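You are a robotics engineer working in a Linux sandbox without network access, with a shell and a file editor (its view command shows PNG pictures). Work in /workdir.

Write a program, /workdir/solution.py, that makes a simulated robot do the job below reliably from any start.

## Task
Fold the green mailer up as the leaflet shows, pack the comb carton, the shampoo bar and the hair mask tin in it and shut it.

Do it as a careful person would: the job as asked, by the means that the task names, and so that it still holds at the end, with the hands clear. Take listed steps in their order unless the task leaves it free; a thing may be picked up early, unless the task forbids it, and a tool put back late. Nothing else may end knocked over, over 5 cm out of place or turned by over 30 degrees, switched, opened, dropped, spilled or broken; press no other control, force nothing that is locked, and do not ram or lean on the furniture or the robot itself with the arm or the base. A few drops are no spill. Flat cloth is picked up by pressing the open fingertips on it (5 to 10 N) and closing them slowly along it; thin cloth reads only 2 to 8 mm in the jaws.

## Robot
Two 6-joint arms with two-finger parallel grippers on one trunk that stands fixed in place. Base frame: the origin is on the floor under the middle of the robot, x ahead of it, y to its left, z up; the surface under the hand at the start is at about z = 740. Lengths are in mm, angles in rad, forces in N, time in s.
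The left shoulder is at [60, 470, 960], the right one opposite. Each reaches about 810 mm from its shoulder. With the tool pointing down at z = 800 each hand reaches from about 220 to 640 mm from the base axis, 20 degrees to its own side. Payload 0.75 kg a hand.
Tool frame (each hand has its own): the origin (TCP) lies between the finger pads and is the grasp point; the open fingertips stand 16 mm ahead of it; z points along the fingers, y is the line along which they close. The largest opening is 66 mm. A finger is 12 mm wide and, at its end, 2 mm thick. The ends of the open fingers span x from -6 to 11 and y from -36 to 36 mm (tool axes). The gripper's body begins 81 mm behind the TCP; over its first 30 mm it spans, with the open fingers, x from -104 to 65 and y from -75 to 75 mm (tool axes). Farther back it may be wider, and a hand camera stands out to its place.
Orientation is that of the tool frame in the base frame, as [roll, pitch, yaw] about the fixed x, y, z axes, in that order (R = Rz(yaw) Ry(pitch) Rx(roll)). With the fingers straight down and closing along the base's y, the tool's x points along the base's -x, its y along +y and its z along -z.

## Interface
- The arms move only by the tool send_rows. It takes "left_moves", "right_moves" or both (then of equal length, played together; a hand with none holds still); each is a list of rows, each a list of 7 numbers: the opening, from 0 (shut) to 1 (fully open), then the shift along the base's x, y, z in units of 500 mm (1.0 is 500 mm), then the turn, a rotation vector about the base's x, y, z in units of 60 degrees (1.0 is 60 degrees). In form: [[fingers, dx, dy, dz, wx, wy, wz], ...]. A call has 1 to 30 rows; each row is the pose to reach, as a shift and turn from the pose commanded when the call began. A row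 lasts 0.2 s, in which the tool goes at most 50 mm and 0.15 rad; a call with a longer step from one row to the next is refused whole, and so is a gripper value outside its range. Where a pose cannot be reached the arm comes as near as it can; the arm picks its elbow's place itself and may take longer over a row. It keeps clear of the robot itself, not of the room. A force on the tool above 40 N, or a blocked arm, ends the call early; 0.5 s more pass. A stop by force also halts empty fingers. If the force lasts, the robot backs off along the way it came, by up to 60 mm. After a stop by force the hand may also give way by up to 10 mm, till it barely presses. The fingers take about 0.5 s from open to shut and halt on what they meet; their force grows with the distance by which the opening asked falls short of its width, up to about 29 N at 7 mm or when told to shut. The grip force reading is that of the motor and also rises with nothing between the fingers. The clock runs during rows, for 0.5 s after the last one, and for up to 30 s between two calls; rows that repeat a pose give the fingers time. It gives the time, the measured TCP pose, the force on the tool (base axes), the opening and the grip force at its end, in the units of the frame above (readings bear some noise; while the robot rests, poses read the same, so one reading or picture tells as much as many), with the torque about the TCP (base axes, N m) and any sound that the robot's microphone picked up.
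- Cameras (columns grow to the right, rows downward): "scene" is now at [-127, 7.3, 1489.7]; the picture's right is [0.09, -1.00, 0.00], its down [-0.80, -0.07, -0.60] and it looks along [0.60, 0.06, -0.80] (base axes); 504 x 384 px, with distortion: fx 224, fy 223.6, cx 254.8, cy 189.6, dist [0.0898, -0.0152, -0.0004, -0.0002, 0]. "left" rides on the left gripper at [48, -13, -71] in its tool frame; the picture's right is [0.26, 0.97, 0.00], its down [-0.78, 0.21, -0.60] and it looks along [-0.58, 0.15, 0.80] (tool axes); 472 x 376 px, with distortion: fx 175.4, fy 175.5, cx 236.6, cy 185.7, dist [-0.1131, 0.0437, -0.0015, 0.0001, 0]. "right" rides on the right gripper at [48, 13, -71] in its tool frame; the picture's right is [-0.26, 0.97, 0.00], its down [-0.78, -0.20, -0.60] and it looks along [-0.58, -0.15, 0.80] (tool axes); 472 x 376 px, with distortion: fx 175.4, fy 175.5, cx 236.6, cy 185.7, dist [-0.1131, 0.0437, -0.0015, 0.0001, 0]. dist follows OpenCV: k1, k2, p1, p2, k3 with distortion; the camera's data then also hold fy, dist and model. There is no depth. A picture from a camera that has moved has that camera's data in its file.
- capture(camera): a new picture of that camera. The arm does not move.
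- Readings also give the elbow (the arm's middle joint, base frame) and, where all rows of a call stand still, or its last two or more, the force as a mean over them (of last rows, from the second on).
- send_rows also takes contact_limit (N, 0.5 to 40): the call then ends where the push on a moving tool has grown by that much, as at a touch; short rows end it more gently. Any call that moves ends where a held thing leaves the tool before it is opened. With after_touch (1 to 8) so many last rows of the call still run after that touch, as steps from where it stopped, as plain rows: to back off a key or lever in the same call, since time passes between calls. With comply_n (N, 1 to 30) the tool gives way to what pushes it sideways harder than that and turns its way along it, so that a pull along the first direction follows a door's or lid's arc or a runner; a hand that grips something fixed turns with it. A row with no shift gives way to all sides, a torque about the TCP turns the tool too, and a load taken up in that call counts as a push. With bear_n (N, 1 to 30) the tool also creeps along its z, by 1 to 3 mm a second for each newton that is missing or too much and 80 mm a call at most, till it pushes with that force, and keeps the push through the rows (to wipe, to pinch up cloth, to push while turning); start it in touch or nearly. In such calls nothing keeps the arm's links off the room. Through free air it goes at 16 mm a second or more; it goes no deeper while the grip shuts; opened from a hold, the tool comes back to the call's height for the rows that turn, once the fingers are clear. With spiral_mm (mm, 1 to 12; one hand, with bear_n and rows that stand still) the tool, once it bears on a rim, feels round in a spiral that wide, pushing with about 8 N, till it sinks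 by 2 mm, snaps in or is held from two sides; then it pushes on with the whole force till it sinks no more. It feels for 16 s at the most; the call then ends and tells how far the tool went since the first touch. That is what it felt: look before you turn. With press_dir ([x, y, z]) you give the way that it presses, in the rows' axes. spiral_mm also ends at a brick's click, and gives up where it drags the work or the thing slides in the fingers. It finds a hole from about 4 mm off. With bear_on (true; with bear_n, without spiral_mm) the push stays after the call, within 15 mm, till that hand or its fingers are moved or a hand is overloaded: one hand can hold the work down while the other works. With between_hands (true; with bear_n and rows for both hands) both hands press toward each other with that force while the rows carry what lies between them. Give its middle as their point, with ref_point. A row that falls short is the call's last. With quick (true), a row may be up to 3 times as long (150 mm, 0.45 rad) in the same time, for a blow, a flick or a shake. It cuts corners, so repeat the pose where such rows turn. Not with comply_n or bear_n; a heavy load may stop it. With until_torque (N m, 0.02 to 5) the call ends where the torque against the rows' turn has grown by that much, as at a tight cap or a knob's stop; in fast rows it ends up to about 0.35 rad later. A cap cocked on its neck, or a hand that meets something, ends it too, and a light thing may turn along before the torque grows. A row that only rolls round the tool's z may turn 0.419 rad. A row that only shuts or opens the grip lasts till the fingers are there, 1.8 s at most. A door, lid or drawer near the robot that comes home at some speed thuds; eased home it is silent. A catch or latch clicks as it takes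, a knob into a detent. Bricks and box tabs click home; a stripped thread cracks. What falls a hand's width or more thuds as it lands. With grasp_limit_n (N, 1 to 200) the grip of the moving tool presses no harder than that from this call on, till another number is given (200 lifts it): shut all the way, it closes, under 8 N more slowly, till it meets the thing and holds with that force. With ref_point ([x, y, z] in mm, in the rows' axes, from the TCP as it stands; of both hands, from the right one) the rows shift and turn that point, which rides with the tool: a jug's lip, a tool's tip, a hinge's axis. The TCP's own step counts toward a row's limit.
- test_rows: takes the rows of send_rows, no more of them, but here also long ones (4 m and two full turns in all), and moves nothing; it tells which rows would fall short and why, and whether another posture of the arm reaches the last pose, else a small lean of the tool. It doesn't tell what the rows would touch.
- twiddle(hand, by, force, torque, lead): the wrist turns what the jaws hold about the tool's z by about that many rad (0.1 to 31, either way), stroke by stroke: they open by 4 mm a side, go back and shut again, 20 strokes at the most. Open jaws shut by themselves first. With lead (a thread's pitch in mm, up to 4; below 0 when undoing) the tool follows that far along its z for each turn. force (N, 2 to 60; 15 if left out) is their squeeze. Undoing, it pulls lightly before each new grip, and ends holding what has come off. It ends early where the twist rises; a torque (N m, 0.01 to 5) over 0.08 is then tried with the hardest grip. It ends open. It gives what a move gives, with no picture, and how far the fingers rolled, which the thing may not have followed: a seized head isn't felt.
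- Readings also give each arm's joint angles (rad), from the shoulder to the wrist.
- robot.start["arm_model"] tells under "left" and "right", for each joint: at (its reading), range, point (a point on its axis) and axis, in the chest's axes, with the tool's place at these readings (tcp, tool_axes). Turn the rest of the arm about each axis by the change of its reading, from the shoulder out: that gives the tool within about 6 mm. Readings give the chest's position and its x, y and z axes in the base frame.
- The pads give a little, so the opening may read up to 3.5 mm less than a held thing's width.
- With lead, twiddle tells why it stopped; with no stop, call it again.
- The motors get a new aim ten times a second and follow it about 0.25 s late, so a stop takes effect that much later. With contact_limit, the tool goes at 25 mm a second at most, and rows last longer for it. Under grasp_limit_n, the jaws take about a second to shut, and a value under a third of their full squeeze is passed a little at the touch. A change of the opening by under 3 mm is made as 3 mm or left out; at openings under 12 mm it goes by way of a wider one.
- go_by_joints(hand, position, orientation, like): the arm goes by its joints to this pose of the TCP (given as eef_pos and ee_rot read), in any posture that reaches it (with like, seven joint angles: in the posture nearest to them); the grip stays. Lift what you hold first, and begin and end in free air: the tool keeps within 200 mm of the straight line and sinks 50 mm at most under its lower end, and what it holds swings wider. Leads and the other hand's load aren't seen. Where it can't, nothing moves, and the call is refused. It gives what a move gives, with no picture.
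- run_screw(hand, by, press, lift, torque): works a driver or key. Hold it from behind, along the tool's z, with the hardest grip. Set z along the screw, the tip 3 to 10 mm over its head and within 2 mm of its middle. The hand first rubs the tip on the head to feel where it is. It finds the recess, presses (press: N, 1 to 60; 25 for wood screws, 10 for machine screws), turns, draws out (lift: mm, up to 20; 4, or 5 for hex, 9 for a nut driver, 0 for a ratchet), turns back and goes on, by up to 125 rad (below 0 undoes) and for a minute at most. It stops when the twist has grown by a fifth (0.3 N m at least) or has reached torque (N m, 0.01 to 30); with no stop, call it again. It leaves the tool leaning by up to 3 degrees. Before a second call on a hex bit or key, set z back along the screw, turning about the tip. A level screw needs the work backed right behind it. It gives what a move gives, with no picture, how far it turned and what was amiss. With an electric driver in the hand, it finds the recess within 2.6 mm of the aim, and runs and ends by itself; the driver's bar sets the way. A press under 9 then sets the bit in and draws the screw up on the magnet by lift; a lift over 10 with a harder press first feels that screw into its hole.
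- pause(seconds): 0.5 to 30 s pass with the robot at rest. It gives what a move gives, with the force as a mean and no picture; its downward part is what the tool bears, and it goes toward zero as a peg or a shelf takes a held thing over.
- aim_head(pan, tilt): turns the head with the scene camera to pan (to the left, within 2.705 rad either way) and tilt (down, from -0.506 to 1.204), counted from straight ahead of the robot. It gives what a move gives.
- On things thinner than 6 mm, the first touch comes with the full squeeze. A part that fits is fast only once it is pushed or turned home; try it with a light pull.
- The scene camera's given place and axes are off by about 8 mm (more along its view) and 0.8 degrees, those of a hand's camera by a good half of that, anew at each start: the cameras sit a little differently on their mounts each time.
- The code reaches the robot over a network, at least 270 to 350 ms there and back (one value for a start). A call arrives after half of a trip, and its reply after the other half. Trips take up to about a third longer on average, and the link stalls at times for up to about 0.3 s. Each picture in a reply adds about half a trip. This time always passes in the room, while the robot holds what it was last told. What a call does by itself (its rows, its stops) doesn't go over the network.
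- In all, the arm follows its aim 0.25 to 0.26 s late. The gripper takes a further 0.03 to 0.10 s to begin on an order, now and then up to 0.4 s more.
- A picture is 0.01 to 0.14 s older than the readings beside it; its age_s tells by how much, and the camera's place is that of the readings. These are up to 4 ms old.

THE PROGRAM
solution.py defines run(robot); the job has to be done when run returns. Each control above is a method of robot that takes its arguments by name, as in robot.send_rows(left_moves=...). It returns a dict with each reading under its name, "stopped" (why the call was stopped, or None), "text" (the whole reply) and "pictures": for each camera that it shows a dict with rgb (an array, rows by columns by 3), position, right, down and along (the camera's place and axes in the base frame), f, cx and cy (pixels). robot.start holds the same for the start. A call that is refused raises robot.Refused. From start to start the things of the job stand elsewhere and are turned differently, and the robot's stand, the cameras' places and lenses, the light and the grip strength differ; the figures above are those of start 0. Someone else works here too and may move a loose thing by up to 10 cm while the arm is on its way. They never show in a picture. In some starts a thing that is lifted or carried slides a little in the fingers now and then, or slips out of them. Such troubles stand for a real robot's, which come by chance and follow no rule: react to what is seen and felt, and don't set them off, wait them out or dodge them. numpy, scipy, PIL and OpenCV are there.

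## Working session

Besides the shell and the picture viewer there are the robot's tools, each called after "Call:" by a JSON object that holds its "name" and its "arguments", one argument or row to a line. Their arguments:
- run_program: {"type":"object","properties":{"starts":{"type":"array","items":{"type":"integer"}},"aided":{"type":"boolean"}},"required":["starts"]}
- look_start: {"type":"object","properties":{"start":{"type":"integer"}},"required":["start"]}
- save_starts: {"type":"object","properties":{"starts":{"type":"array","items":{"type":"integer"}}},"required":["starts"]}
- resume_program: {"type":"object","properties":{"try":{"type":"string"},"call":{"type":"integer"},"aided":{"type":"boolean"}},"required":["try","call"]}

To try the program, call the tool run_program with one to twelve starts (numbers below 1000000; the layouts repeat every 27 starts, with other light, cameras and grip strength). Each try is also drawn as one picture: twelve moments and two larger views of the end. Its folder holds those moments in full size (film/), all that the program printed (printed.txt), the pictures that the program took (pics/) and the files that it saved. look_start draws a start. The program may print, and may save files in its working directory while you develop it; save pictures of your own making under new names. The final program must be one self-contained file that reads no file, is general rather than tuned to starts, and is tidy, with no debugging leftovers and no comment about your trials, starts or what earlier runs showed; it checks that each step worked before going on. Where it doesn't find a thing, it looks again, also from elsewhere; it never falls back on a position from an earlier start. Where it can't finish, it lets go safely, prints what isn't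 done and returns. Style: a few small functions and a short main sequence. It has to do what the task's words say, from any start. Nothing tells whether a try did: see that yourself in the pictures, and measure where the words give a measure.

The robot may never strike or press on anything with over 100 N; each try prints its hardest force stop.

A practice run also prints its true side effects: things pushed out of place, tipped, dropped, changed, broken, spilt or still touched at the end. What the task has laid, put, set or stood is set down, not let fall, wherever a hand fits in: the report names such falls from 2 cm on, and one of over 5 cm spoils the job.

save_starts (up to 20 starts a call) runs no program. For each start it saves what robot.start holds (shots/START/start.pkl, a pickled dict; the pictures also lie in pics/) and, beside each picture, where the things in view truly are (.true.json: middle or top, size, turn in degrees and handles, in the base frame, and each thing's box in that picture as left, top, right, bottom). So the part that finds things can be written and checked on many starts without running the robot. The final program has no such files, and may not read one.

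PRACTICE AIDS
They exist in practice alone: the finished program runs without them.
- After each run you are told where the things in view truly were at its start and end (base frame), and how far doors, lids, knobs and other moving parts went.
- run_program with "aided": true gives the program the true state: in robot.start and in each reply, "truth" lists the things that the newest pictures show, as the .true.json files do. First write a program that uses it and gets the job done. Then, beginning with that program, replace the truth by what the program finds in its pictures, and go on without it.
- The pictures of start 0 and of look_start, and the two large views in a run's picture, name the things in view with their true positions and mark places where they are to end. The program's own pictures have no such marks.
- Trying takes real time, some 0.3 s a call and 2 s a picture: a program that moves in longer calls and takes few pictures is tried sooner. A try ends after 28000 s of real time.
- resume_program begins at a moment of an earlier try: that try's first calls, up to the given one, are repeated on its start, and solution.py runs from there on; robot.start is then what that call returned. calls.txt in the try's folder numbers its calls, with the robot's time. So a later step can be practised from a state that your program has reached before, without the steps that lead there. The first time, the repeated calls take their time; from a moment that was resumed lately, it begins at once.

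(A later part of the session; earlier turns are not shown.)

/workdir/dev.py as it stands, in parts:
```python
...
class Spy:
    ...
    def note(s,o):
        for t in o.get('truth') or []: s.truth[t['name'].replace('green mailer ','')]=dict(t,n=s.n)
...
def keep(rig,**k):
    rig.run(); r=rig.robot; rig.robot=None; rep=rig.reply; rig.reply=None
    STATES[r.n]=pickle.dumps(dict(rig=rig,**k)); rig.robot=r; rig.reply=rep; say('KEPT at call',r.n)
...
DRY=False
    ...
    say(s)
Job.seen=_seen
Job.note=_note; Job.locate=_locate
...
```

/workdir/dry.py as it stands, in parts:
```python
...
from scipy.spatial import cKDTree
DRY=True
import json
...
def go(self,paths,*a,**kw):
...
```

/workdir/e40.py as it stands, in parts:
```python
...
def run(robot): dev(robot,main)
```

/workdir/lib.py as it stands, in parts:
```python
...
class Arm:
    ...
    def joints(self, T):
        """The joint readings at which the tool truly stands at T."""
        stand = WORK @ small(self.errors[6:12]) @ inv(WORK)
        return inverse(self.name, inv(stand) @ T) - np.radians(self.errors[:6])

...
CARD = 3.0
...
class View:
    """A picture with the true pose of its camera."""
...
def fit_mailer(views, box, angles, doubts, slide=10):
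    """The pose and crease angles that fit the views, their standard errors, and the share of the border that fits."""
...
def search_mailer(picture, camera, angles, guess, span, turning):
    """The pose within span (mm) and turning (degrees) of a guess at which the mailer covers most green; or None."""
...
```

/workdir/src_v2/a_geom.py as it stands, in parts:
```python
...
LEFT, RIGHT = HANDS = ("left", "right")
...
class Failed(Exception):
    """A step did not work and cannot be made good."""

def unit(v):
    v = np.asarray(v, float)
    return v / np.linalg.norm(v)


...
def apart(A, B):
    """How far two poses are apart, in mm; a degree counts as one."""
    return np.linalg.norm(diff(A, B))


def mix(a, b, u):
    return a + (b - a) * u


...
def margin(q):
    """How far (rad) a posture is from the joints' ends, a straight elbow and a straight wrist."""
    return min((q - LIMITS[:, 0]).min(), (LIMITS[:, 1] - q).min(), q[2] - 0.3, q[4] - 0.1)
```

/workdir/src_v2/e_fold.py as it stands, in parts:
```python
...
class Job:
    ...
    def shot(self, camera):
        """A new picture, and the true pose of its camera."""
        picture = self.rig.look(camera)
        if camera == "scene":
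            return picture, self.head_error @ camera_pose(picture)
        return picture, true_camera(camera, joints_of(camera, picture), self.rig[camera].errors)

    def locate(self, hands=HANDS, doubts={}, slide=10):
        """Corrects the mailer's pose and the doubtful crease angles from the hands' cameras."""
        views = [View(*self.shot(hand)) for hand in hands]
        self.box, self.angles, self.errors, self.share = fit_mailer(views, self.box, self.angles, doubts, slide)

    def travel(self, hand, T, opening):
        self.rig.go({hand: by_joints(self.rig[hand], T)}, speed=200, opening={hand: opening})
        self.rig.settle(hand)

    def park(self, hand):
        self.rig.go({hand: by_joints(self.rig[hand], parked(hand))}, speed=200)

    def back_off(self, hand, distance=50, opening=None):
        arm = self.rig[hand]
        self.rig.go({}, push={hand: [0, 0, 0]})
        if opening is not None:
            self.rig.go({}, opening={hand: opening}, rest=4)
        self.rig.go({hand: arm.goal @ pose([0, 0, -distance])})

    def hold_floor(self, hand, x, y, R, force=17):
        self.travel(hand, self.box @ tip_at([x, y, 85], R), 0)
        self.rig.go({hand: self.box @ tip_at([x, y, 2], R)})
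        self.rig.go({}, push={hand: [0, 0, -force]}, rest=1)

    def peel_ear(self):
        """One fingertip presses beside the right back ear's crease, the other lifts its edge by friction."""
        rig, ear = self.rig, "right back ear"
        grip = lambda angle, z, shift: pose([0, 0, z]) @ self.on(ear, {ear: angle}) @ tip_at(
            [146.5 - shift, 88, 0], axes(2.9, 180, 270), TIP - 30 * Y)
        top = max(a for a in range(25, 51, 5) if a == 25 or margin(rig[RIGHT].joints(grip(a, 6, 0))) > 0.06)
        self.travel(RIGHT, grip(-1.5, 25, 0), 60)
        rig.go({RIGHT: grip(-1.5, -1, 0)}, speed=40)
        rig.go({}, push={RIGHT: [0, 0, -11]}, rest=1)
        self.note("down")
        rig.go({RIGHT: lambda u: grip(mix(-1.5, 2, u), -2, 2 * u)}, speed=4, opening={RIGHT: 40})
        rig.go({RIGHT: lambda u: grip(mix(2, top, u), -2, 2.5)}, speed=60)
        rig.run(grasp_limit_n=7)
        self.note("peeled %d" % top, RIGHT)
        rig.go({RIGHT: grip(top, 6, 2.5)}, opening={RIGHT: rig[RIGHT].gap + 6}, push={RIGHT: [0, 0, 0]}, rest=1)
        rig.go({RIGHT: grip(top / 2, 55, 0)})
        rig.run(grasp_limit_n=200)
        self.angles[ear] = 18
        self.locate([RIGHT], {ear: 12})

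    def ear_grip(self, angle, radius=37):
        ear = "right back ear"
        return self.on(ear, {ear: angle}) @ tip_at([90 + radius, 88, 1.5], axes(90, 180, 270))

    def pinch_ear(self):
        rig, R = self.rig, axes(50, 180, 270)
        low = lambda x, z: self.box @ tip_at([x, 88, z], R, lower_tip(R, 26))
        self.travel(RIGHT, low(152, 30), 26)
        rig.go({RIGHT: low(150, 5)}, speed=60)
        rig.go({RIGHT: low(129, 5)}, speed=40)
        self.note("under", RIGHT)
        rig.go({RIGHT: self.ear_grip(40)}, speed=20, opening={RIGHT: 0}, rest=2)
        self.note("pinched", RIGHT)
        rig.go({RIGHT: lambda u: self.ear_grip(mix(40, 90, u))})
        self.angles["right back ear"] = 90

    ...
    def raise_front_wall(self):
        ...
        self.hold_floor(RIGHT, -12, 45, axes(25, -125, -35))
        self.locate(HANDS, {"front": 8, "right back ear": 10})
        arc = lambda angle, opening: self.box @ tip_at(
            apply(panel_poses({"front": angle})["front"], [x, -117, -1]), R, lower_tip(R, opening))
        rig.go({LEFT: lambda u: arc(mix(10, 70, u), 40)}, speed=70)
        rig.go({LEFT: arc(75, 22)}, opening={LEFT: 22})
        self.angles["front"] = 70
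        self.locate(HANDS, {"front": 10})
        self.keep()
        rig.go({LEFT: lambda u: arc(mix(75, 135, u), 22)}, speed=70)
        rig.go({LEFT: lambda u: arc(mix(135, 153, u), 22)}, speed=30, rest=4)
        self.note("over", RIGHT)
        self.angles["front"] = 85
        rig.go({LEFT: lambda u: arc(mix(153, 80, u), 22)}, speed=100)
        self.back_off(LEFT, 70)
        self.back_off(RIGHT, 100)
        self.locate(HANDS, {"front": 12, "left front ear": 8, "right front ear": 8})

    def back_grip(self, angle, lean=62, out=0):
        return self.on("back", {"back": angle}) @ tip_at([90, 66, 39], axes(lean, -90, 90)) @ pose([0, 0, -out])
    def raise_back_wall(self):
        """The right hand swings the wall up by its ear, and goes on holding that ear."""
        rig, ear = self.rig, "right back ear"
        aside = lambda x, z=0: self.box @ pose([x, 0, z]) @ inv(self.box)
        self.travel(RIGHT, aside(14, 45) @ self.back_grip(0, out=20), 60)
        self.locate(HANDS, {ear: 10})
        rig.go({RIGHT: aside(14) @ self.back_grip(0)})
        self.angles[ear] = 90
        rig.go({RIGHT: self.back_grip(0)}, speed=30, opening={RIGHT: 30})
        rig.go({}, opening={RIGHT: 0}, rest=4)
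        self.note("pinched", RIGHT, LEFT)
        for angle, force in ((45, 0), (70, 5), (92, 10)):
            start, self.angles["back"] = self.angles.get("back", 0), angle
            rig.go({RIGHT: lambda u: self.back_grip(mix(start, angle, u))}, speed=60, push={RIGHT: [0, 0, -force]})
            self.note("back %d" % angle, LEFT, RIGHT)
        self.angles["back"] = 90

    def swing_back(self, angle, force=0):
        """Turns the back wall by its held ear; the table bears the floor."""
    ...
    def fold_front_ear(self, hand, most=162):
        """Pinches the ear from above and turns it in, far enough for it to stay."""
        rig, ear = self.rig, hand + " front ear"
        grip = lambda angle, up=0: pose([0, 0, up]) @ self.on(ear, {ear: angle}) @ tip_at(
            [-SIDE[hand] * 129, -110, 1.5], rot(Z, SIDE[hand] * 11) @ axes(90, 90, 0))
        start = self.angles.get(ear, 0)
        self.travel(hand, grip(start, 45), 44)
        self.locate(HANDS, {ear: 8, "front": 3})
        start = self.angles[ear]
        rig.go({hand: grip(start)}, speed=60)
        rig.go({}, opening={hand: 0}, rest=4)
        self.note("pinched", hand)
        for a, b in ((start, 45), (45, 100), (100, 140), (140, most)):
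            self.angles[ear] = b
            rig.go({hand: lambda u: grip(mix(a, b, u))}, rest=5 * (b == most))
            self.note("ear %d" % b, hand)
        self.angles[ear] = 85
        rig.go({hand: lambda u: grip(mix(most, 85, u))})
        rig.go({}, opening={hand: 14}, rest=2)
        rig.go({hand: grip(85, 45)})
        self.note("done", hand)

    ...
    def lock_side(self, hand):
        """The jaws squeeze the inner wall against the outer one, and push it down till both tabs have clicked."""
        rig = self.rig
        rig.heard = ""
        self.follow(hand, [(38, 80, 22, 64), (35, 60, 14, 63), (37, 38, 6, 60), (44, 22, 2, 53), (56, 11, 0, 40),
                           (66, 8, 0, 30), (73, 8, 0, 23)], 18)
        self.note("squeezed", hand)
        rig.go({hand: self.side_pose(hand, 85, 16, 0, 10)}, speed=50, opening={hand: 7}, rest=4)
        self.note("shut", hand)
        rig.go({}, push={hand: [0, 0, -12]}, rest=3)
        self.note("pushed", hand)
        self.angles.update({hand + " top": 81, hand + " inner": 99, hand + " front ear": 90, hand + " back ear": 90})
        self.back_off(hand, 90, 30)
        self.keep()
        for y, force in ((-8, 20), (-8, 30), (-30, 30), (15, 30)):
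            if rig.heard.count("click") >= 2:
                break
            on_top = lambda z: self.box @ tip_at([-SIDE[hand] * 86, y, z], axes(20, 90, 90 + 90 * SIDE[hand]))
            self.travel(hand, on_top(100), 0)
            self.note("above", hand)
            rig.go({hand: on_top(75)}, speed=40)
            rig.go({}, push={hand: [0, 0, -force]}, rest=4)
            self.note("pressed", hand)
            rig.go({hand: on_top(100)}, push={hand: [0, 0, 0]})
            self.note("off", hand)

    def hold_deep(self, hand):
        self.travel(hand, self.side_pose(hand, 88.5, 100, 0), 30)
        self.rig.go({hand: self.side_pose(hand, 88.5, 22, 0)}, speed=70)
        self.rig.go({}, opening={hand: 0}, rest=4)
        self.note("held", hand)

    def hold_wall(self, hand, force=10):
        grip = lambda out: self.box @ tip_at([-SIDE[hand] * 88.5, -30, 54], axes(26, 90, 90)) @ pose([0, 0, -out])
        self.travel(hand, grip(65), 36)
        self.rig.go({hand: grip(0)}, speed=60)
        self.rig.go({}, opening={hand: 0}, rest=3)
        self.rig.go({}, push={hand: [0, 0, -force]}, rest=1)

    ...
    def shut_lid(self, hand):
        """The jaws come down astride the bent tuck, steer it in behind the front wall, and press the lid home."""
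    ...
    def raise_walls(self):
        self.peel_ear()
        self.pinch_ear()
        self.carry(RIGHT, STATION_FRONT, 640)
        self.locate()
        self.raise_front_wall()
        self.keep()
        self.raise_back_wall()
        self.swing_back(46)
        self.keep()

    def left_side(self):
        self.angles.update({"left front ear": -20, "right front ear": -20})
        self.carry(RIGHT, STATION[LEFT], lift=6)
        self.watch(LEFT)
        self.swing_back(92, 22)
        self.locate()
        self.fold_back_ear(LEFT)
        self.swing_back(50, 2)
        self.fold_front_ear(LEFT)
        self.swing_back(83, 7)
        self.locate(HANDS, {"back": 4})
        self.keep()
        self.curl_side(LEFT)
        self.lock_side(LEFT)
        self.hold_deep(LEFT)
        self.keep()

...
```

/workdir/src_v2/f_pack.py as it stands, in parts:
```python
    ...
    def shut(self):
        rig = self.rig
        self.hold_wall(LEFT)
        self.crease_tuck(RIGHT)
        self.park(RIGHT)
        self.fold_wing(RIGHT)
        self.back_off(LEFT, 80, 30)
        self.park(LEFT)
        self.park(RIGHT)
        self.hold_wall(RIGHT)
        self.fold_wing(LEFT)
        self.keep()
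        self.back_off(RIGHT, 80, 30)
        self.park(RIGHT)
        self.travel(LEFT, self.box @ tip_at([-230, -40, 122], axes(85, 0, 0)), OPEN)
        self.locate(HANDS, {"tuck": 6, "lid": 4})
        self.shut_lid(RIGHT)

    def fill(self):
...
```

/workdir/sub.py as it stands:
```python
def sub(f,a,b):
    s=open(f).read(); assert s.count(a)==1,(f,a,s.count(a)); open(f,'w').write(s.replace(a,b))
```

View /workdir/v/a.png

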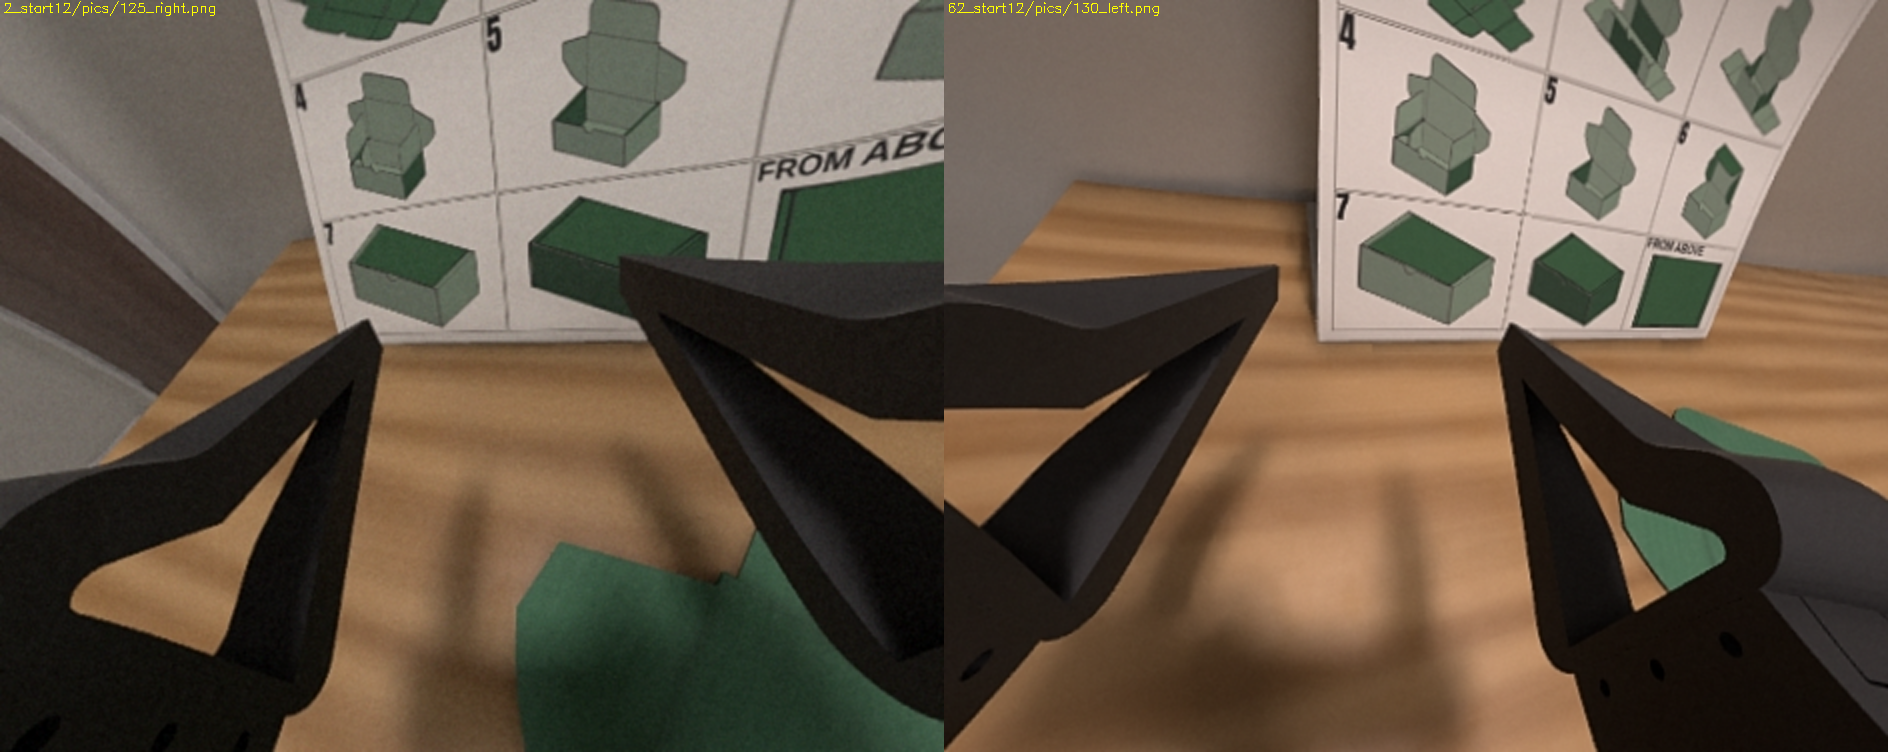

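```bash
cd /workdir; cat > /tmp/p2.py <<'EOF'
from sub import sub
F='src/e_fold.py'
sub('src/a_geom.py','''def unit(v):''','''def require(condition, trouble):
    if not condition:
        raise Failed(trouble)


def unit(v):''')
sub(F,'''        views = [View(*self.shot(hand)) for hand in hands]
        self.box, self.angles, self.errors, self.share = fit_mailer(views, self.box, self.angles, doubts, slide)
''','''        views = [View(*self.shot(hand)) for hand in hands]
        fits = [fit_mailer(views, self.box, self.angles, doubts, slide)]
        for camera in ("scene", *HANDS):
            if max(fit[3] for fit in fits) < 0.45:
                guess = search_mailer(*self.shot(camera), self.angles, self.box, 120, 32)
                fits += [] if guess is None else [fit_mailer(views, guess, self.angles, doubts, slide)]
        self.box, self.angles, self.errors, self.share = max(fits, key=lambda fit: fit[3])
        require(self.share > 0.25, "the mailer is not to be seen in the shape that it should have")

    def hover(self, hand, place, opening, doubts={}):
        """Goes to a pose that place() gives from the mailer's, and follows the mailer if it has moved."""
        for _ in range(3):
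            aim = place()
            self.travel(hand, aim, opening)
            self.locate(HANDS, doubts)
            if apart(aim, place()) < 8:
                return

    def pinch(self, hand, thickness=CARD):
        """Shuts the jaws and tells whether card of that thickness is between them."""
        self.rig.go({}, opening={hand: 0}, rest=4)
        self.rig.run()
        return -2.2 < self.rig[hand].gap - thickness < 3
''')
sub(F,'self.travel(RIGHT, grip(-1.5, 25, 0), 60)','self.hover(RIGHT, lambda: grip(-1.5, 30, 0), 60)')
sub(F,'''        top = max(a for a in range(25, 51, 5) if a == 25 or margin(rig[RIGHT].joints(grip(a, 6, 0))) > 0.06)
        self.hover(RIGHT, lambda: grip(-1.5, 30, 0), 60)
''','''        self.hover(RIGHT, lambda: grip(-1.5, 30, 0), 60)
        top = max(a for a in range(25, 51, 5) if a == 25 or margin(rig[RIGHT].joints(grip(a, 6, 0))) > 0.06)
''')
sub(F,'''        self.angles[ear] = 18
        self.locate([RIGHT], {ear: 12})
''','''        self.angles[ear] = 18
        self.locate(HANDS, {ear: 12})
        return self.angles[ear] > 8
''')
sub(F,'''        self.peel_ear()
        self.pinch_ear()
''','''        require(any(self.peel_ear() for _ in range(4)), "the ear could not be lifted off the table")
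        self.pinch_ear()
''')
sub(F,'''        self.note("pinched", RIGHT)
        rig.go({RIGHT: lambda u: self.ear_grip(mix(40, 90, u))})''','''        self.note("pinched", RIGHT)
        require(self.pinch(RIGHT), "the ear is not in the jaws")
        rig.go({RIGHT: lambda u: self.ear_grip(mix(40, 90, u))})''')
sub(F,'''        self.locate(HANDS, {"front": 12, "left front ear": 8, "right front ear": 8})
''','''        self.locate(HANDS, {"front": 12, "left front ear": 8, "right front ear": 8})
        require(self.angles["front"] > 72, "the front wall does not stay up")
''')
sub(F,'''        rig.go({}, opening={RIGHT: 0}, rest=4)
        self.note("pinched", RIGHT, LEFT)
''','''        require(self.pinch(RIGHT), "the ear is not in the jaws")
        self.note("pinched", RIGHT, LEFT)
''')
sub(F,'''        rig.go({hand: grip(start)}, speed=60)
        rig.go({}, opening={hand: 0}, rest=4)
''','''        rig.go({hand: grip(start)}, speed=60)
        require(self.pinch(hand), "the ear is not in the jaws")
''')
sub(F,'''            self.note("off", hand)

''','''            self.note("off", hand)
        require(rig.heard.count("click") >= 2, "the side wall's tabs have not clicked")

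''')
sub(F,'''        self.rig.go({}, opening={hand: 0}, rest=4)
        self.note("held", hand)''','''        require(self.pinch(hand, 9), "the side wall is not in the jaws")
        self.note("held", hand)''')
sub(F,'''        self.travel(hand, grip(65), 36)
        self.rig.go({hand: grip(0)}, speed=60)
        self.rig.go({}, opening={hand: 0}, rest=3)
''','''        self.hover(hand, lambda: grip(65), 36)
        self.rig.go({hand: grip(0)}, speed=60)
        require(self.pinch(hand, 9), "the side wall is not in the jaws")
''')
sub(F,'''        rig.go({hand: grip(0)}, speed=60)
        rig.go({}, opening={hand: 0}, rest=4)
''','''        rig.go({hand: grip(0)}, speed=60)
        require(self.pinch(hand), "the tuck is not in the jaws")
''')
sub(F,'''        self.angles.update({"left front ear": -20, "right front ear": -20})
''','''        self.angles.update({"left front ear": -20, "right front ear": -20})
''')
sub(F,'self.swing_back(83, 7)','self.swing_back(88, 12)')
sub('src/f_pack.py','''        self.shut_lid(RIGHT)
''','''        self.keep()
        self.shut_lid(RIGHT)
        self.park(RIGHT)
        self.angles.update({"lid": 90, "tuck": 89})
        self.locate(HANDS, {"lid": 10})
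        self.park(LEFT)
        self.note("end", "scene")
''')
sub('dev.py','''Job.seen=_seen''','''_pinch=Job.pinch
Job.pinch=lambda s,*a:_pinch(s,*a) or DRY
Job.seen=_seen''')
EOF
python3 /tmp/p2.py; sed -i 's/^DRY=True/DRY=True; require=lambda *a:None/' dry.py; python3 dry.py e40.py L 3 | tail -3; ./build.sh e40.py
```

```text
  543s off {'r.fing-tuck': 1, 'r.rail-tuck': 0, 'r.fing-right wing': 4, 'r.rail-right wing': 7} 
  551s end {'r.fing-tuck': 0} 
3 rows time 551
```

Call:
{"name": "run_program", "arguments": {
  "starts": [101,102,103,104,105,106],
  "aided": true
}}

```text
start 101: the program ran to its end; ended at 348 s after 150 calls; force stops 0; side effects: order box right back ear is still touched; picture: runs/063_start101/film.png
truly, at the start (base frame, mm): green mailer middle [360.0, -157.0, 741.0], turned -111.0 degrees; comb carton middle [654.0, 185.0, 748.0], turned 158.0 degrees; green mailer inside top [364.0, -159.0, 743.0], turned -111.0 degrees; shampoo bar middle [408.0, 214.0, 750.0], turned -66.0 degrees; hair mask tin middle [491.0, 164.0, 749.0], turned 5.0 degrees; green mailer back wall middle [448.0, -191.0, 741.0], turned to -0.0 degrees (shut 90.0, open 0.0); green mailer right outer wall middle [313.0, -278.0, 741.0], turned to -0.0 degrees (shut 90.0, open 0.0); green mailer front wall middle [272.0, -123.0, 741.0], turned to 0.0 degrees (shut 90.0, open 0.0); green mailer right back ear middle [405.0, -299.0, 741.0], turned to 0.0 degrees (shut 90.0, open 0.0); green mailer left outer wall middle [406.0, -37.0, 741.0], turned to -0.0 degrees (shut 90.0, open 0.0); green mailer left back ear middle [489.0, -82.0, 741.0], turned to 0.0 degrees (shut 90.0, open 0.0); green mailer right wall top middle [299.0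, -314.0, 741.0], turned to 0.0 degrees (shut 90.0, open 0.0); green mailer right front ear middle [231.0, -232.0, 741.0], turned to -0.0 degrees (shut 90.0, open 0.0); green mailer left inner wall middle [434.0, 35.0, 741.0], turned to 0.0 degrees (shut 90.0, open 0.0); green mailer lid middle [535.0, -225.0, 741.0], turned to -0.0 degrees (shut 90.0, open 0.0); green mailer left front ear middle [315.0, -15.0, 741.0], turned to -0.0 degrees (shut 90.0, open 0.0)
truly, at the end (base frame, mm): green mailer middle [369.0, -61.0, 741.0], turned -121.0 degrees; comb carton middle [348.0, -768.0, 748.0], turned 60.0 degrees; green mailer inside top [372.0, -63.0, 743.0], turned -121.0 degrees; hair mask tin middle [348.0, -641.0, 749.0], turned -55.0 degrees; green mailer right back ear middle [350.0, -154.0, 775.0], turned to 89.2 degrees (shut 90.0, open 0.0); green mailer right outer wall middle [303.0, -172.0, 742.0], turned to 0.0 degrees (shut 90.0, open 0.0); green mailer right wall top middle [284.0, -205.0, 742.0], turned to 0.0 degrees (shut 90.0, open 0.0); green mailer right front ear middle [249.0, -125.0, 774.0], turned to -11.3 degrees (shut 90.0, open 0.0); green mailer back wall middle [419.0, -90.0, 777.0], turned to 92.3 degrees (shut 90.0, open 0.0); green mailer right inner wall middle [264.0, -238.0, 742.0], turned to -0.0 degrees (shut 90.0, open 0.0); green mailer front wall middle [312.0, -27.0, 776.0], turned to 79.0 degrees (shut 90.0, open 0.0); green mailer right lid wing middle [360.0, -182.0, 870.0], turned to 0.8 degrees (shut 90.0, open 0.0); green mailer left lid wing middle [470.0, 5.0, 870.0], turned to 1.2 degrees (shut 90.0, open 0.0); green mailer left front ear middle [367.0, 75.0, 774.0], turned to -11.3 degrees (shut 90.0, open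 0.0); green mailer left inner wall middle [474.0, 117.0, 742.0], turned to 0.2 degrees (shut 90.0, open 0.0); green mailer left wall top middle [454.0, 84.0, 742.0], turned to 0.3 degrees (shut 90.0, open 0.0)
truly, parts that move: green mailer back wall turns from 90 (shut) to 0 (open) degrees: -0 at the start, -0.5 to 92.3 on the way, 92.3 at the end; green mailer right outer wall turns from 90 (shut) to 0 (open) degrees: -0 at the start, -0.2 to 0.5 on the way, 0 at the end; green mailer front wall turns from 90 (shut) to 0 (open) degrees: 0 at the start, 0 to 147.9 on the way, 79 at the end; green mailer right back ear turns from 90 (shut) to 0 (open) degrees: 0 at the start, 0 to 90.7 on the way, 89.2 at the end; green mailer left outer wall turns from 90 (shut) to 0 (open) degrees: -0 at the start, -0.1 to 0.7 on the way, 0.2 at the end; green mailer left back ear turns from 90 (shut) to 0 (open) degrees: 0 at the start, 0 to 1.3 on the way, 1.2 at the end; green mailer right wall top turns from 90 (shut) to 0 (open) degrees: 0 at the start, 0 to 0 on the way, 0 at the end; green mailer right front ear turns from 90 (shut) to 0 (open) degrees: -0 at the start, -29.7 to -0 on the way, -11.3 at the end

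start 102: the program ran to its end; ended at 383 s after 169 calls; force stops 0; side effects: order box right back ear is still touched; picture: runs/063_start102/film.png
truly, at the start (base frame, mm): green mailer middle [357.0, -160.0, 741.0], turned -104.0 degrees; comb carton middle [633.0, 69.0, 748.0], turned -169.0 degrees; green mailer inside top [361.0, -161.0, 743.0], turned -104.0 degrees; shampoo bar middle [479.0, 189.0, 750.0], turned -168.0 degrees; hair mask tin middle [510.0, 90.0, 749.0], turned -63.0 degrees; green mailer left inner wall middle [406.0, 40.0, 741.0], turned to 0.0 degrees (shut 90.0, open 0.0); green mailer left wall top middle [397.0, 3.0, 741.0], turned to 0.0 degrees (shut 90.0, open 0.0); green mailer left outer wall middle [388.0, -35.0, 741.0], turned to -0.0 degrees (shut 90.0, open 0.0); green mailer left front ear middle [295.0, -25.0, 741.0], turned to -0.0 degrees (shut 90.0, open 0.0); green mailer front wall middle [266.0, -138.0, 741.0], turned to 0.0 degrees (shut 90.0, open 0.0); green mailer left back ear middle [476.0, -69.0, 741.0], turned to 0.0 degrees (shut 90.0, open 0.0); green mailer back wall middle [449.0, -183.0, 741.0], turned to -0.0 degrees (shut 90.0, open 0.0); green mailer right front ear middle [239.0, -251.0, 741.0], turned to -0.0 degrees (shut 90.0, open 0.0); green mailer right outer wall middle [327.0, -286.0, 741.0], turned to -0.0 degrees (shut 90.0, open 0.0); green mailer right back ear middle [420.0, -296.0, 741.0], turned to 0.0 degrees (shut 90.0, open 0.0); green mailer right wall top middle [317.0, -323.0, 741.0], turned to 0.0 degrees (shut 90.0, open 0.0)
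truly, at the end (base frame, mm): green mailer middle [369.0, -59.0, 742.0], turned -121.0 degrees; comb carton middle [345.0, -767.0, 748.0], turned 60.0 degrees; green mailer inside top [372.0, -61.0, 743.0], turned -121.0 degrees; hair mask tin middle [346.0, -634.0, 749.0], turned -123.0 degrees; green mailer right back ear middle [350.0, -152.0, 775.0], turned to 88.7 degrees (shut 90.0, open 0.0); green mailer right outer wall middle [304.0, -170.0, 742.0], turned to 0.0 degrees (shut 90.0, open 0.0); green mailer right wall top middle [284.0, -203.0, 742.0], turned to -0.0 degrees (shut 90.0, open 0.0); green mailer right front ear middle [250.0, -123.0, 774.0], turned to -9.6 degrees (shut 90.0, open 0.0); green mailer back wall middle [419.0, -88.0, 777.0], turned to 92.3 degrees (shut 90.0, open 0.0); green mailer right inner wall middle [264.0, -236.0, 742.0], turned to -0.0 degrees (shut 90.0, open 0.0); green mailer right lid wing middle [360.0, -179.0, 870.0], turned to 0.6 degrees (shut 90.0, open 0.0); green mailer front wall middle [312.0, -25.0, 776.0], turned to 78.3 degrees (shut 90.0, open 0.0); green mailer left lid wing middle [470.0, 8.0, 870.0], turned to 1.2 degrees (shut 90.0, open 0.0); green mailer left front ear middle [367.0, 77.0, 774.0], turned to -9.6 degrees (shut 90.0, open 0.0); green mailer lid middle [416.0, -86.0, 870.0], turned to -0.1 degrees (shut 90.0, open 0.0); green mailer left inner wall middle [474.0, 119.0, 742.0], turned to 0.2 degrees (shut 90.0, open 0.0)
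truly, parts that move: green mailer left inner wall turns from 90 (shut) to 0 (open) degrees: 0 at the start, 0 to 0.2 on the way, 0.2 at the end; green mailer left wall top turns from 90 (shut) to 0 (open) degrees: 0 at the start, 0 to 0.3 on the way, 0.3 at the end; green mailer left outer wall turns from 90 (shut) to 0 (open) degrees: -0 at the start, -0 to 0.6 on the way, 0.3 at the end; green mailer left front ear turns from 90 (shut) to 0 (open) degrees: -0 at the start, -26.8 to 0.7 on the way, -9.6 at the end; green mailer front wall turns from 90 (shut) to 0 (open) degrees: 0 at the start, 0 to 146.5 on the way, 78.3 at the end; green mailer left back ear turns from 90 (shut) to 0 (open) degrees: 0 at the start, 0 to 1.4 on the way, 1.2 at the end; green mailer back wall turns from 90 (shut) to 0 (open) degrees: -0 at the start, -0.6 to 92.3 on the way, 92.3 at the end; green mailer right front ear turns from 90 (shut) to 0 (open) degrees: -0 at the start, -26.8 to -0 on the way, -9.6 at the end

start 103: the program ran to its end; ended at 368 s after 145 calls; force stops 0; side effects: order box right back ear is still touched; picture: runs/063_start103/film.png
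truly, at the start (base frame, mm): green mailer middle [311.0, -141.0, 741.0], turned -66.0 degrees; comb carton middle [583.0, 125.0, 748.0], turned 166.0 degrees; green mailer inside top [315.0, -139.0, 743.0], turned -66.0 degrees; shampoo bar middle [318.0, 187.0, 750.0], turned -94.0 degrees; hair mask tin middle [464.0, 178.0, 749.0], turned 67.0 degrees; green mailer left lid wing middle [440.0, 34.0, 741.0], turned to 0.0 degrees (shut 90.0, open 0.0); green mailer left back ear middle [350.0, 3.0, 741.0], turned to 0.0 degrees (shut 90.0, open 0.0); green mailer left inner wall middle [229.0, 48.0, 741.0], turned to 0.0 degrees (shut 90.0, open 0.0); green mailer left wall top middle [244.0, 13.0, 741.0], turned to 0.0 degrees (shut 90.0, open 0.0); green mailer left outer wall middle [260.0, -23.0, 741.0], turned to -0.0 degrees (shut 90.0, open 0.0); green mailer left front ear middle [179.0, -72.0, 741.0], turned to -0.0 degrees (shut 90.0, open 0.0); green mailer front wall middle [225.0, -179.0, 741.0], turned to 0.0 degrees (shut 90.0, open 0.0); green mailer back wall middle [398.0, -103.0, 741.0], turned to -0.0 degrees (shut 90.0, open 0.0); green mailer lid middle [483.0, -66.0, 741.0], turned to -0.0 degrees (shut 90.0, open 0.0); green mailer tuck flap middle [565.0, -30.0, 741.0], turned to -0.0 degrees (shut 90.0, open 0.0); green mailer right outer wall middle [363.0, -259.0, 741.0], turned to -0.0 degrees (shut 90.0, open 0.0)
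truly, at the end (base frame, mm): green mailer middle [366.0, -60.0, 742.0], turned -122.0 degrees; comb carton middle [341.0, -770.0, 748.0], turned 60.0 degrees; green mailer inside top [369.0, -62.0, 743.0], turned -122.0 degrees; shampoo bar middle [340.0, -639.0, 750.0], turned -120.0 degrees; green mailer right back ear middle [344.0, -153.0, 775.0], turned to 88.4 degrees (shut 90.0, open 0.0); green mailer right outer wall middle [298.0, -170.0, 741.0], turned to 0.0 degrees (shut 90.0, open 0.0); green mailer right wall top middle [277.0, -203.0, 742.0], turned to 0.0 degrees (shut 90.0, open 0.0); green mailer right front ear middle [245.0, -121.0, 774.0], turned to -12.3 degrees (shut 90.0, open 0.0); green mailer back wall middle [414.0, -90.0, 777.0], turned to 92.3 degrees (shut 90.0, open 0.0); green mailer right inner wall middle [257.0, -235.0, 742.0], turned to 0.0 degrees (shut 90.0, open 0.0); green mailer right lid wing middle [354.0, -181.0, 870.0], turned to 0.5 degrees (shut 90.0, open 0.0); green mailer front wall middle [310.0, -26.0, 776.0], turned to 80.1 degrees (shut 90.0, open 0.0); green mailer left lid wing middle [468.0, 4.0, 870.0], turned to 0.9 degrees (shut 90.0, open 0.0); green mailer left front ear middle [367.0, 75.0, 774.0], turned to -12.3 degrees (shut 90.0, open 0.0); green mailer left inner wall middle [474.0, 115.0, 742.0], turned to 0.0 degrees (shut 90.0, open 0.0); green mailer lid middle [411.0, -88.0, 870.0], turned to -0.0 degrees (shut 90.0, open 0.0)
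truly, parts that move: green mailer left lid wing turns from 90 (shut) to 0 (open) degrees: 0 at the start, 0 to 0.9 on the way, 0.9 at the end; green mailer left back ear turns from 90 (shut) to 0 (open) degrees: 0 at the start, 0 to 1 on the way, 1 at the end; green mailer left inner wall turns from 90 (shut) to 0 (open) degrees: 0 at the start, 0 to 0 on the way, 0 at the end; green mailer left wall top turns from 90 (shut) to 0 (open) degrees: 0 at the start, 0 to 0.2 on the way, 0.1 at the end; green mailer left outer wall turns from 90 (shut) to 0 (open) degrees: -0 at the start, -0 to 0.6 on the way, 0.3 at the end; green mailer left front ear turns from 90 (shut) to 0 (open) degrees: -0 at the start, -31.1 to 1 on the way, -12.3 at the end; green mailer front wall turns from 90 (shut) to 0 (open) degrees: 0 at the start, 0 to 148.1 on the way, 80.1 at the end; green mailer back wall turns from 90 (shut) to 0 (open) degrees: -0 at the start, -0.5 to 92.3 on the way, 92.3 at the end

start 104: the program ran to its end; ended at 232 s after 94 calls; force stops 0; side effects: none; picture: runs/063_start104/film.png
truly, at the start (base frame, mm): green mailer middle [327.0, -110.0, 741.0], turned -129.0 degrees; comb carton middle [572.0, 154.0, 748.0], turned -85.0 degrees; green mailer inside top [330.0, -113.0, 743.0], turned -129.0 degrees; shampoo bar middle [420.0, 163.0, 750.0], turned 152.0 degrees; hair mask tin middle [317.0, 179.0, 749.0], turned -165.0 degrees; green mailer back wall middle [400.0, -170.0, 741.0], turned to -0.0 degrees (shut 90.0, open 0.0); green mailer right back ear middle [325.0, -259.0, 741.0], turned to 0.0 degrees (shut 90.0, open 0.0); green mailer lid middle [472.0, -229.0, 741.0], turned to -0.0 degrees (shut 90.0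, open 0.0); green mailer left back ear middle [472.0, -79.0, 741.0], turned to 0.0 degrees (shut 90.0, open 0.0); green mailer right outer wall middle [245.0, -210.0, 741.0], turned to -0.0 degrees (shut 90.0, open 0.0); green mailer right lid wing middle [403.0, -313.0, 741.0], turned to 0.0 degrees (shut 90.0, open 0.0); green mailer left outer wall middle [408.0, -10.0, 741.0], turned to -0.0 degrees (shut 90.0, open 0.0); green mailer left lid wing middle [541.0, -145.0, 741.0], turned to 0.0 degrees (shut 90.0, open 0.0); green mailer front wall middle [254.0, -51.0, 741.0], turned to 0.0 degrees (shut 90.0, open 0.0); green mailer right wall top middle [220.0, -240.0, 741.0], turned to 0.0 degrees (shut 90.0, open 0.0); green mailer left wall top middle [433.0, 20.0, 741.0], turned to 0.0 degrees (shut 90.0, open 0.0)
truly, at the end (base frame, mm): green mailer middle [326.0, -112.0, 742.0], turned -129.0 degrees; comb carton middle [572.0, 154.0, 748.0], turned -85.0 degrees; green mailer inside top [330.0, -114.0, 743.0], turned -129.0 degrees; shampoo bar middle [477.0, -641.0, 750.0], turned 60.0 degrees; hair mask tin middle [347.0, -645.0, 749.0], turned 116.0 degrees; green mailer left inner wall middle [456.0, 48.0, 742.0], turned to -0.0 degrees (shut 90.0, open 0.0); green mailer left wall top middle [432.0, 19.0, 742.0], turned to 0.0 degrees (shut 90.0, open 0.0); green mailer left outer wall middle [408.0, -11.0, 742.0], turned to 0.0 degrees (shut 90.0, open 0.0); green mailer right lid wing middle [404.0, -314.0, 742.0], turned to 0.0 degrees (shut 90.0, open 0.0); green mailer right back ear middle [326.0, -261.0, 742.0], turned to 0.0 degrees (shut 90.0, open 0.0); green mailer left back ear middle [472.0, -80.0, 742.0], turned to 0.0 degrees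 (shut 90.0, open 0.0); green mailer left front ear middle [327.0, 37.0, 742.0], turned to -0.0 degrees (shut 90.0, open 0.0); green mailer right wall top middle [221.0, -242.0, 742.0], turned to 0.0 degrees (shut 90.0, open 0.0); green mailer right inner wall middle [197.0, -272.0, 742.0], turned to 0.0 degrees (shut 90.0, open 0.0); green mailer right outer wall middle [245.0, -212.0, 742.0], turned to -0.0 degrees (shut 90.0, open 0.0); green mailer lid middle [472.0, -230.0, 741.0], turned to 0.0 degrees (shut 90.0, open 0.0)
truly, parts that move: green mailer back wall turns from 90 (shut) to 0 (open) degrees: -0 at the start, -0 to -0 on the way, -0 at the end; green mailer right back ear turns from 90 (shut) to 0 (open) degrees: 0 at the start, 0 to 0 on the way, 0 at the end; green mailer lid turns from 90 (shut) to 0 (open) degrees: -0 at the start, -0 to -0 on the way, 0 at the end; green mailer left back ear turns from 90 (shut) to 0 (open) degrees: 0 at the start, 0 to 0 on the way, 0 at the end; green mailer right outer wall turns from 90 (shut) to 0 (open) degrees: -0 at the start, -0 to -0 on the way, -0 at the end; green mailer right lid wing turns from 90 (shut) to 0 (open) degrees: 0 at the start, 0 to 0 on the way, 0 at the end; green mailer left outer wall turns from 90 (shut) to 0 (open) degrees: -0 at the start, -0 to -0 on the way, 0 at the end; green mailer left lid wing turns from 90 (shut) to 0 (open) degrees: 0 at the start, 0 to 0 on the way, 0 at the end

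start 105: the program ran to its end; ended at 116 s after 48 calls; force stops 0; side effects: none; picture: runs/063_start105/film.png
truly, at the start (base frame, mm): green mailer middle [289.0, -205.0, 741.0], turned -113.0 degrees; comb carton middle [524.0, -18.0, 748.0], turned -133.0 degrees; green mailer inside top [292.0, -206.0, 743.0], turned -113.0 degrees; shampoo bar middle [303.0, 149.0, 750.0], turned -119.0 degrees; hair mask tin middle [417.0, 211.0, 749.0], turned 123.0 degrees; green mailer left inner wall middle [368.0, -14.0, 741.0], turned to 0.0 degrees (shut 90.0, open 0.0); green mailer lid middle [462.0, -277.0, 741.0], turned to -0.0 degrees (shut 90.0, open 0.0); green mailer back wall middle [376.0, -241.0, 741.0], turned to -0.0 degrees (shut 90.0, open 0.0); green mailer right lid wing middle [420.0, -377.0, 741.0], turned to 0.0 degrees (shut 90.0, open 0.0); green mailer left wall top middle [353.0, -50.0, 741.0], turned to 0.0 degrees (shut 90.0, open 0.0); green mailer right back ear middle [330.0, -348.0, 741.0], turned to 0.0 degrees (shut 90.0, open 0.0); green mailer tuck flap middle [544.0, -311.0, 741.0], turned to -0.0 degrees (shut 90.0, open 0.0); green mailer left lid wing middle [503.0, -176.0, 741.0], turned to 0.0 degrees (shut 90.0, open 0.0); green mailer left outer wall middle [338.0, -86.0, 741.0], turned to -0.0 degrees (shut 90.0, open 0.0); green mailer left back ear middle [419.0, -133.0, 741.0], turned to 0.0 degrees (shut 90.0, open 0.0); green mailer left front ear middle [247.0, -62.0, 741.0], turned to -0.0 degrees (shut 90.0, open 0.0)
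truly, at the end (base frame, mm): green mailer middle [289.0, -205.0, 741.0], turned -113.0 degrees; comb carton middle [524.0, -18.0, 748.0], turned -133.0 degrees; green mailer inside top [292.0, -206.0, 743.0], turned -113.0 degrees; shampoo bar middle [303.0, 149.0, 750.0], turned -119.0 degrees; hair mask tin middle [417.0, 211.0, 749.0], turned 123.0 degrees; green mailer left inner wall middle [368.0, -14.0, 741.0], turned to 0.0 degrees (shut 90.0, open 0.0); green mailer left wall top middle [353.0, -50.0, 741.0], turned to 0.0 degrees (shut 90.0, open 0.0); green mailer left front ear middle [247.0, -62.0, 741.0], turned to -0.0 degrees (shut 90.0, open 0.0); green mailer left outer wall middle [338.0, -86.0, 741.0], turned to -0.0 degrees (shut 90.0, open 0.0); green mailer left back ear middle [419.0, -133.0, 741.0], turned to 0.0 degrees (shut 90.0, open 0.0); green mailer front wall middle [202.0, -169.0, 741.0], turned to 0.0 degrees (shut 90.0, open 0.0); green mailer left lid wing middle [503.0, -176.0, 741.0], turned to 0.0 degrees (shut 90.0, open 0.0); green mailer back wall middle [376.0, -241.0, 741.0], turned to -0.0 degrees (shut 90.0, open 0.0); green mailer lid middle [462.0, -277.0, 741.0], turned to -0.0 degrees (shut 90.0, open 0.0); green mailer right front ear middle [158.0, -277.0, 741.0], turned to -0.0 degrees (shut 90.0, open 0.0)
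truly, parts that move: green mailer left inner wall turns from 90 (shut) to 0 (open) degrees: 0 at the start, 0 to 0 on the way, 0 at the end; green mailer lid turns from 90 (shut) to 0 (open) degrees: -0 at the start, -0 to -0 on the way, -0 at the end; green mailer back wall turns from 90 (shut) to 0 (open) degrees: -0 at the start, -0 to -0 on the way, -0 at the end; green mailer right lid wing turns from 90 (shut) to 0 (open) degrees: 0 at the start, 0 to 0 on the way, 0 at the end; green mailer left wall top turns from 90 (shut) to 0 (open) degrees: 0 at the start, 0 to 0 on the way, 0 at the end; green mailer right back ear turns from 90 (shut) to 0 (open) degrees: 0 at the start, 0 to 0 on the way, 0 at the end; green mailer tuck flap turns from 90 (shut) to 0 (open) degrees: -0 at the start, -0 to -0 on the way, -0 at the end; green mailer left lid wing turns from 90 (shut) to 0 (open) degrees: 0 at the start, 0 to 0 on the way, 0 at the end

start 106: the program ran to its end; ended at 451 s after 182 calls; force stops 1, the hardest at 40 N; side effects: order box right back ear is still touched; order box left inner is still touched; picture: runs/063_start106/film.png
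truly, at the start (base frame, mm): green mailer middle [377.0, -151.0, 741.0], turned -114.0 degrees; comb carton middle [520.0, 200.0, 748.0], turned 15.0 degrees; green mailer inside top [381.0, -152.0, 743.0], turned -114.0 degrees; shampoo bar middle [487.0, 109.0, 750.0], turned 158.0 degrees; hair mask tin middle [364.0, 149.0, 749.0], turned 63.0 degrees; green mailer front wall middle [291.0, -113.0, 741.0], turned to 0.0 degrees (shut 90.0, open 0.0); green mailer left inner wall middle [460.0, 38.0, 741.0], turned to 0.0 degrees (shut 90.0, open 0.0); green mailer left front ear middle [339.0, -7.0, 741.0], turned to -0.0 degrees (shut 90.0, open 0.0); green mailer left outer wall middle [429.0, -32.0, 741.0], turned to -0.0 degrees (shut 90.0, open 0.0); green mailer left wall top middle [445.0, 3.0, 741.0], turned to 0.0 degrees (shut 90.0, open 0.0); green mailer right front ear middle [245.0, -220.0, 741.0], turned to -0.0 degrees (shut 90.0, open 0.0); green mailer back wall middle [464.0, -189.0, 741.0], turned to -0.0 degrees (shut 90.0, open 0.0); green mailer right outer wall middle [325.0, -269.0, 741.0], turned to -0.0 degrees (shut 90.0, open 0.0); green mailer left back ear middle [509.0, -81.0, 741.0], turned to 0.0 degrees (shut 90.0, open 0.0); green mailer right wall top middle [310.0, -304.0, 741.0], turned to 0.0 degrees (shut 90.0, open 0.0); green mailer right back ear middle [416.0, -295.0, 741.0], turned to 0.0 degrees (shut 90.0, open 0.0)
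truly, at the end (base frame, mm): green mailer middle [373.0, -64.0, 745.0], turned -118.0 degrees; comb carton middle [357.0, -767.0, 748.0], turned -119.0 degrees; green mailer inside top [376.0, -66.0, 747.0], turned -118.0 degrees; hair mask tin middle [357.0, -638.0, 749.0], turned 3.0 degrees; green mailer right back ear middle [361.0, -158.0, 778.0], turned to 94.3 degrees (shut 90.0, open 0.0); green mailer right outer wall middle [313.0, -178.0, 742.0], turned to 1.6 degrees (shut 90.0, open 0.0); green mailer left wall top middle [426.0, 40.0, 818.0], turned to 14.1 degrees (shut 90.0, open 0.0); green mailer left inner wall middle [426.0, 41.0, 856.0], turned to 3.9 degrees (shut 90.0, open 0.0); green mailer left outer wall middle [421.0, 29.0, 781.0], turned to 69.3 degrees (shut 90.0, open 0.0); green mailer right wall top middle [295.0, -213.0, 742.0], turned to 0.9 degrees (shut 90.0, open 0.0); green mailer left lid wing middle [474.0, 1.0, 877.0], turned to 0.5 degrees (shut 90.0, open 0.0); green mailer right front ear middle [256.0, -135.0, 773.0], turned to -11.6 degrees (shut 90.0, open 0.0); green mailer left back ear middle [443.0, 0.0, 783.0], turned to 90.1 degrees (shut 90.0, open 0.0); green mailer back wall middle [425.0, -92.0, 782.0], turned to 88.9 degrees (shut 90.0, open 0.0); green mailer left front ear middle [380.0, 34.0, 785.0], turned to 86.5 degrees (shut 90.0, open 0.0); green mailer front wall middle [314.0, -34.0, 779.0], turned to 80.2 degrees (shut 90.0, open 0.0)
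truly, parts that move: green mailer front wall turns from 90 (shut) to 0 (open) degrees: 0 at the start, 0 to 147.4 on the way, 80.2 at the end; green mailer left inner wall turns from 90 (shut) to 0 (open) degrees: 0 at the start, -6.2 to 6.5 on the way, 3.9 at the end; green mailer left front ear turns from 90 (shut) to 0 (open) degrees: -0 at the start, -27.9 to 153.5 on the way, 86.5 at the end; green mailer left outer wall turns from 90 (shut) to 0 (open) degrees: -0 at the start, -0.2 to 72 on the way, 69.3 at the end; green mailer left wall top turns from 90 (shut) to 0 (open) degrees: 0 at the start, -5.5 to 14.1 on the way, 14.1 at the end; green mailer right front ear turns from 90 (shut) to 0 (open) degrees: -0 at the start, -27.9 to -0 on the way, -11.6 at the end; green mailer back wall turns from 90 (shut) to 0 (open) degrees: -0 at the start, -0.5 to 92.3 on the way, 88.9 at the end; green mailer right outer wall turns from 90 (shut) to 0 (open) degrees: -0 at the start, -0.3 to 9.1 on the way, 1.6 at the end
```

```bash
cd /workdir; for d in $(ls -d runs/* | tail -6); do echo $d; tail -n 3 $d/out.txt | cut -c1-220; done
```

```text
runs/063_start101
[144 328s] back 92 box[373, -63, 741] -146 t0 | F79 B92 lfe-11 rfe-11 rbe89 lw1 | l [ -50 -117  114] e[-1 -1  1] F[-1  0  0] g22 | r [91 20  7] e[ 1 -2  0] F[ -6 -11  14] g2
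KEPT at call 145
EXC a pose was out of reach [('left_side', 1226), ('_locate', 1575), ('locate', 845), ('shot', 838), ('look', 346), ('run', 303), ('send', 337)]
runs/063_start102
[163 363s] back 92 box[367, -56, 741] -143 t0 | F78 B92 lfe-9 rfe-9 rbe89 lw1 | l [ -50 -115  114] e[0 0 1] F[0 0 0] g22 | r [91 20  8] e[ 1 -2  1] F[ -7 -12  17] g2
KEPT at call 164
EXC a pose was out of reach [('left_side', 1226), ('_locate', 1575), ('locate', 845), ('shot', 838), ('look', 346), ('run', 303), ('send', 337)]
runs/063_start103
[139 348s] back 92 box[365, -56, 742] -146 t0 | F80 B92 lfe-12 rfe-12 rbe89 | l [ -48 -114  112] e[0 1 0] F[ 1 -1  0] g22 | r [89 21  9] e[-1 -1  2] F[ -5 -12  17] g2
KEPT at call 140
EXC a pose was out of reach [('left_side', 1226), ('_locate', 1575), ('locate', 845), ('shot', 838), ('look', 346), ('run', 303), ('send', 337)]
runs/063_start104
   [90] comb carton NOT SEEN
   [93] comb carton NOT SEEN
EXC the comb carton could not be picked up [('set_aside', 1415), ('shift', 1360), ('pick', 1342)]
runs/063_start105
[43 101s] bare 6 box[289, -205, 741] -113 t0 | 
   [45] shampoo bar moved [-8.   0.7] err[ 1.3 -0.3] -0
EXC a pose was out of reach [('set_aside', 1415), ('shift', 1360), ('pick', 1322), ('travel', 871), ('settle', 342), ('run', 303), ('send', 337)]
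runs/063_start106
[178 439s] under box[379, -60, 741] -122 t0 | F78 B92 rfe-10 rbe87 LO9 LT7 LI6 | l [-231   -9   27] e[-6  1  0] F[19 -6 -9] g0 | r [96 20  8] e[3 0 0] F[ -8 -13  17] g2
[180 444s] outer box[378, -62, 746] -121 t3 | B92 lfe86 rfe-10 lbe90 rbe89 LO72 LT-5 LI-6 RO3 lw1 | l [-106   -6   52] e[-12   4  -2] F[-7 13  5] g0 | r [97 21  7] e[ 4  1 -1] F[-5 -8 13] g2
EXC stopped in row 21 (left hand): the force on the tool passed its limit at 40 N (the reading [('left_side', 1233), ('curl_side', 1078), ('_note', 1569), ('tell', 1533), ('run', 303), ('send', 337)]
```

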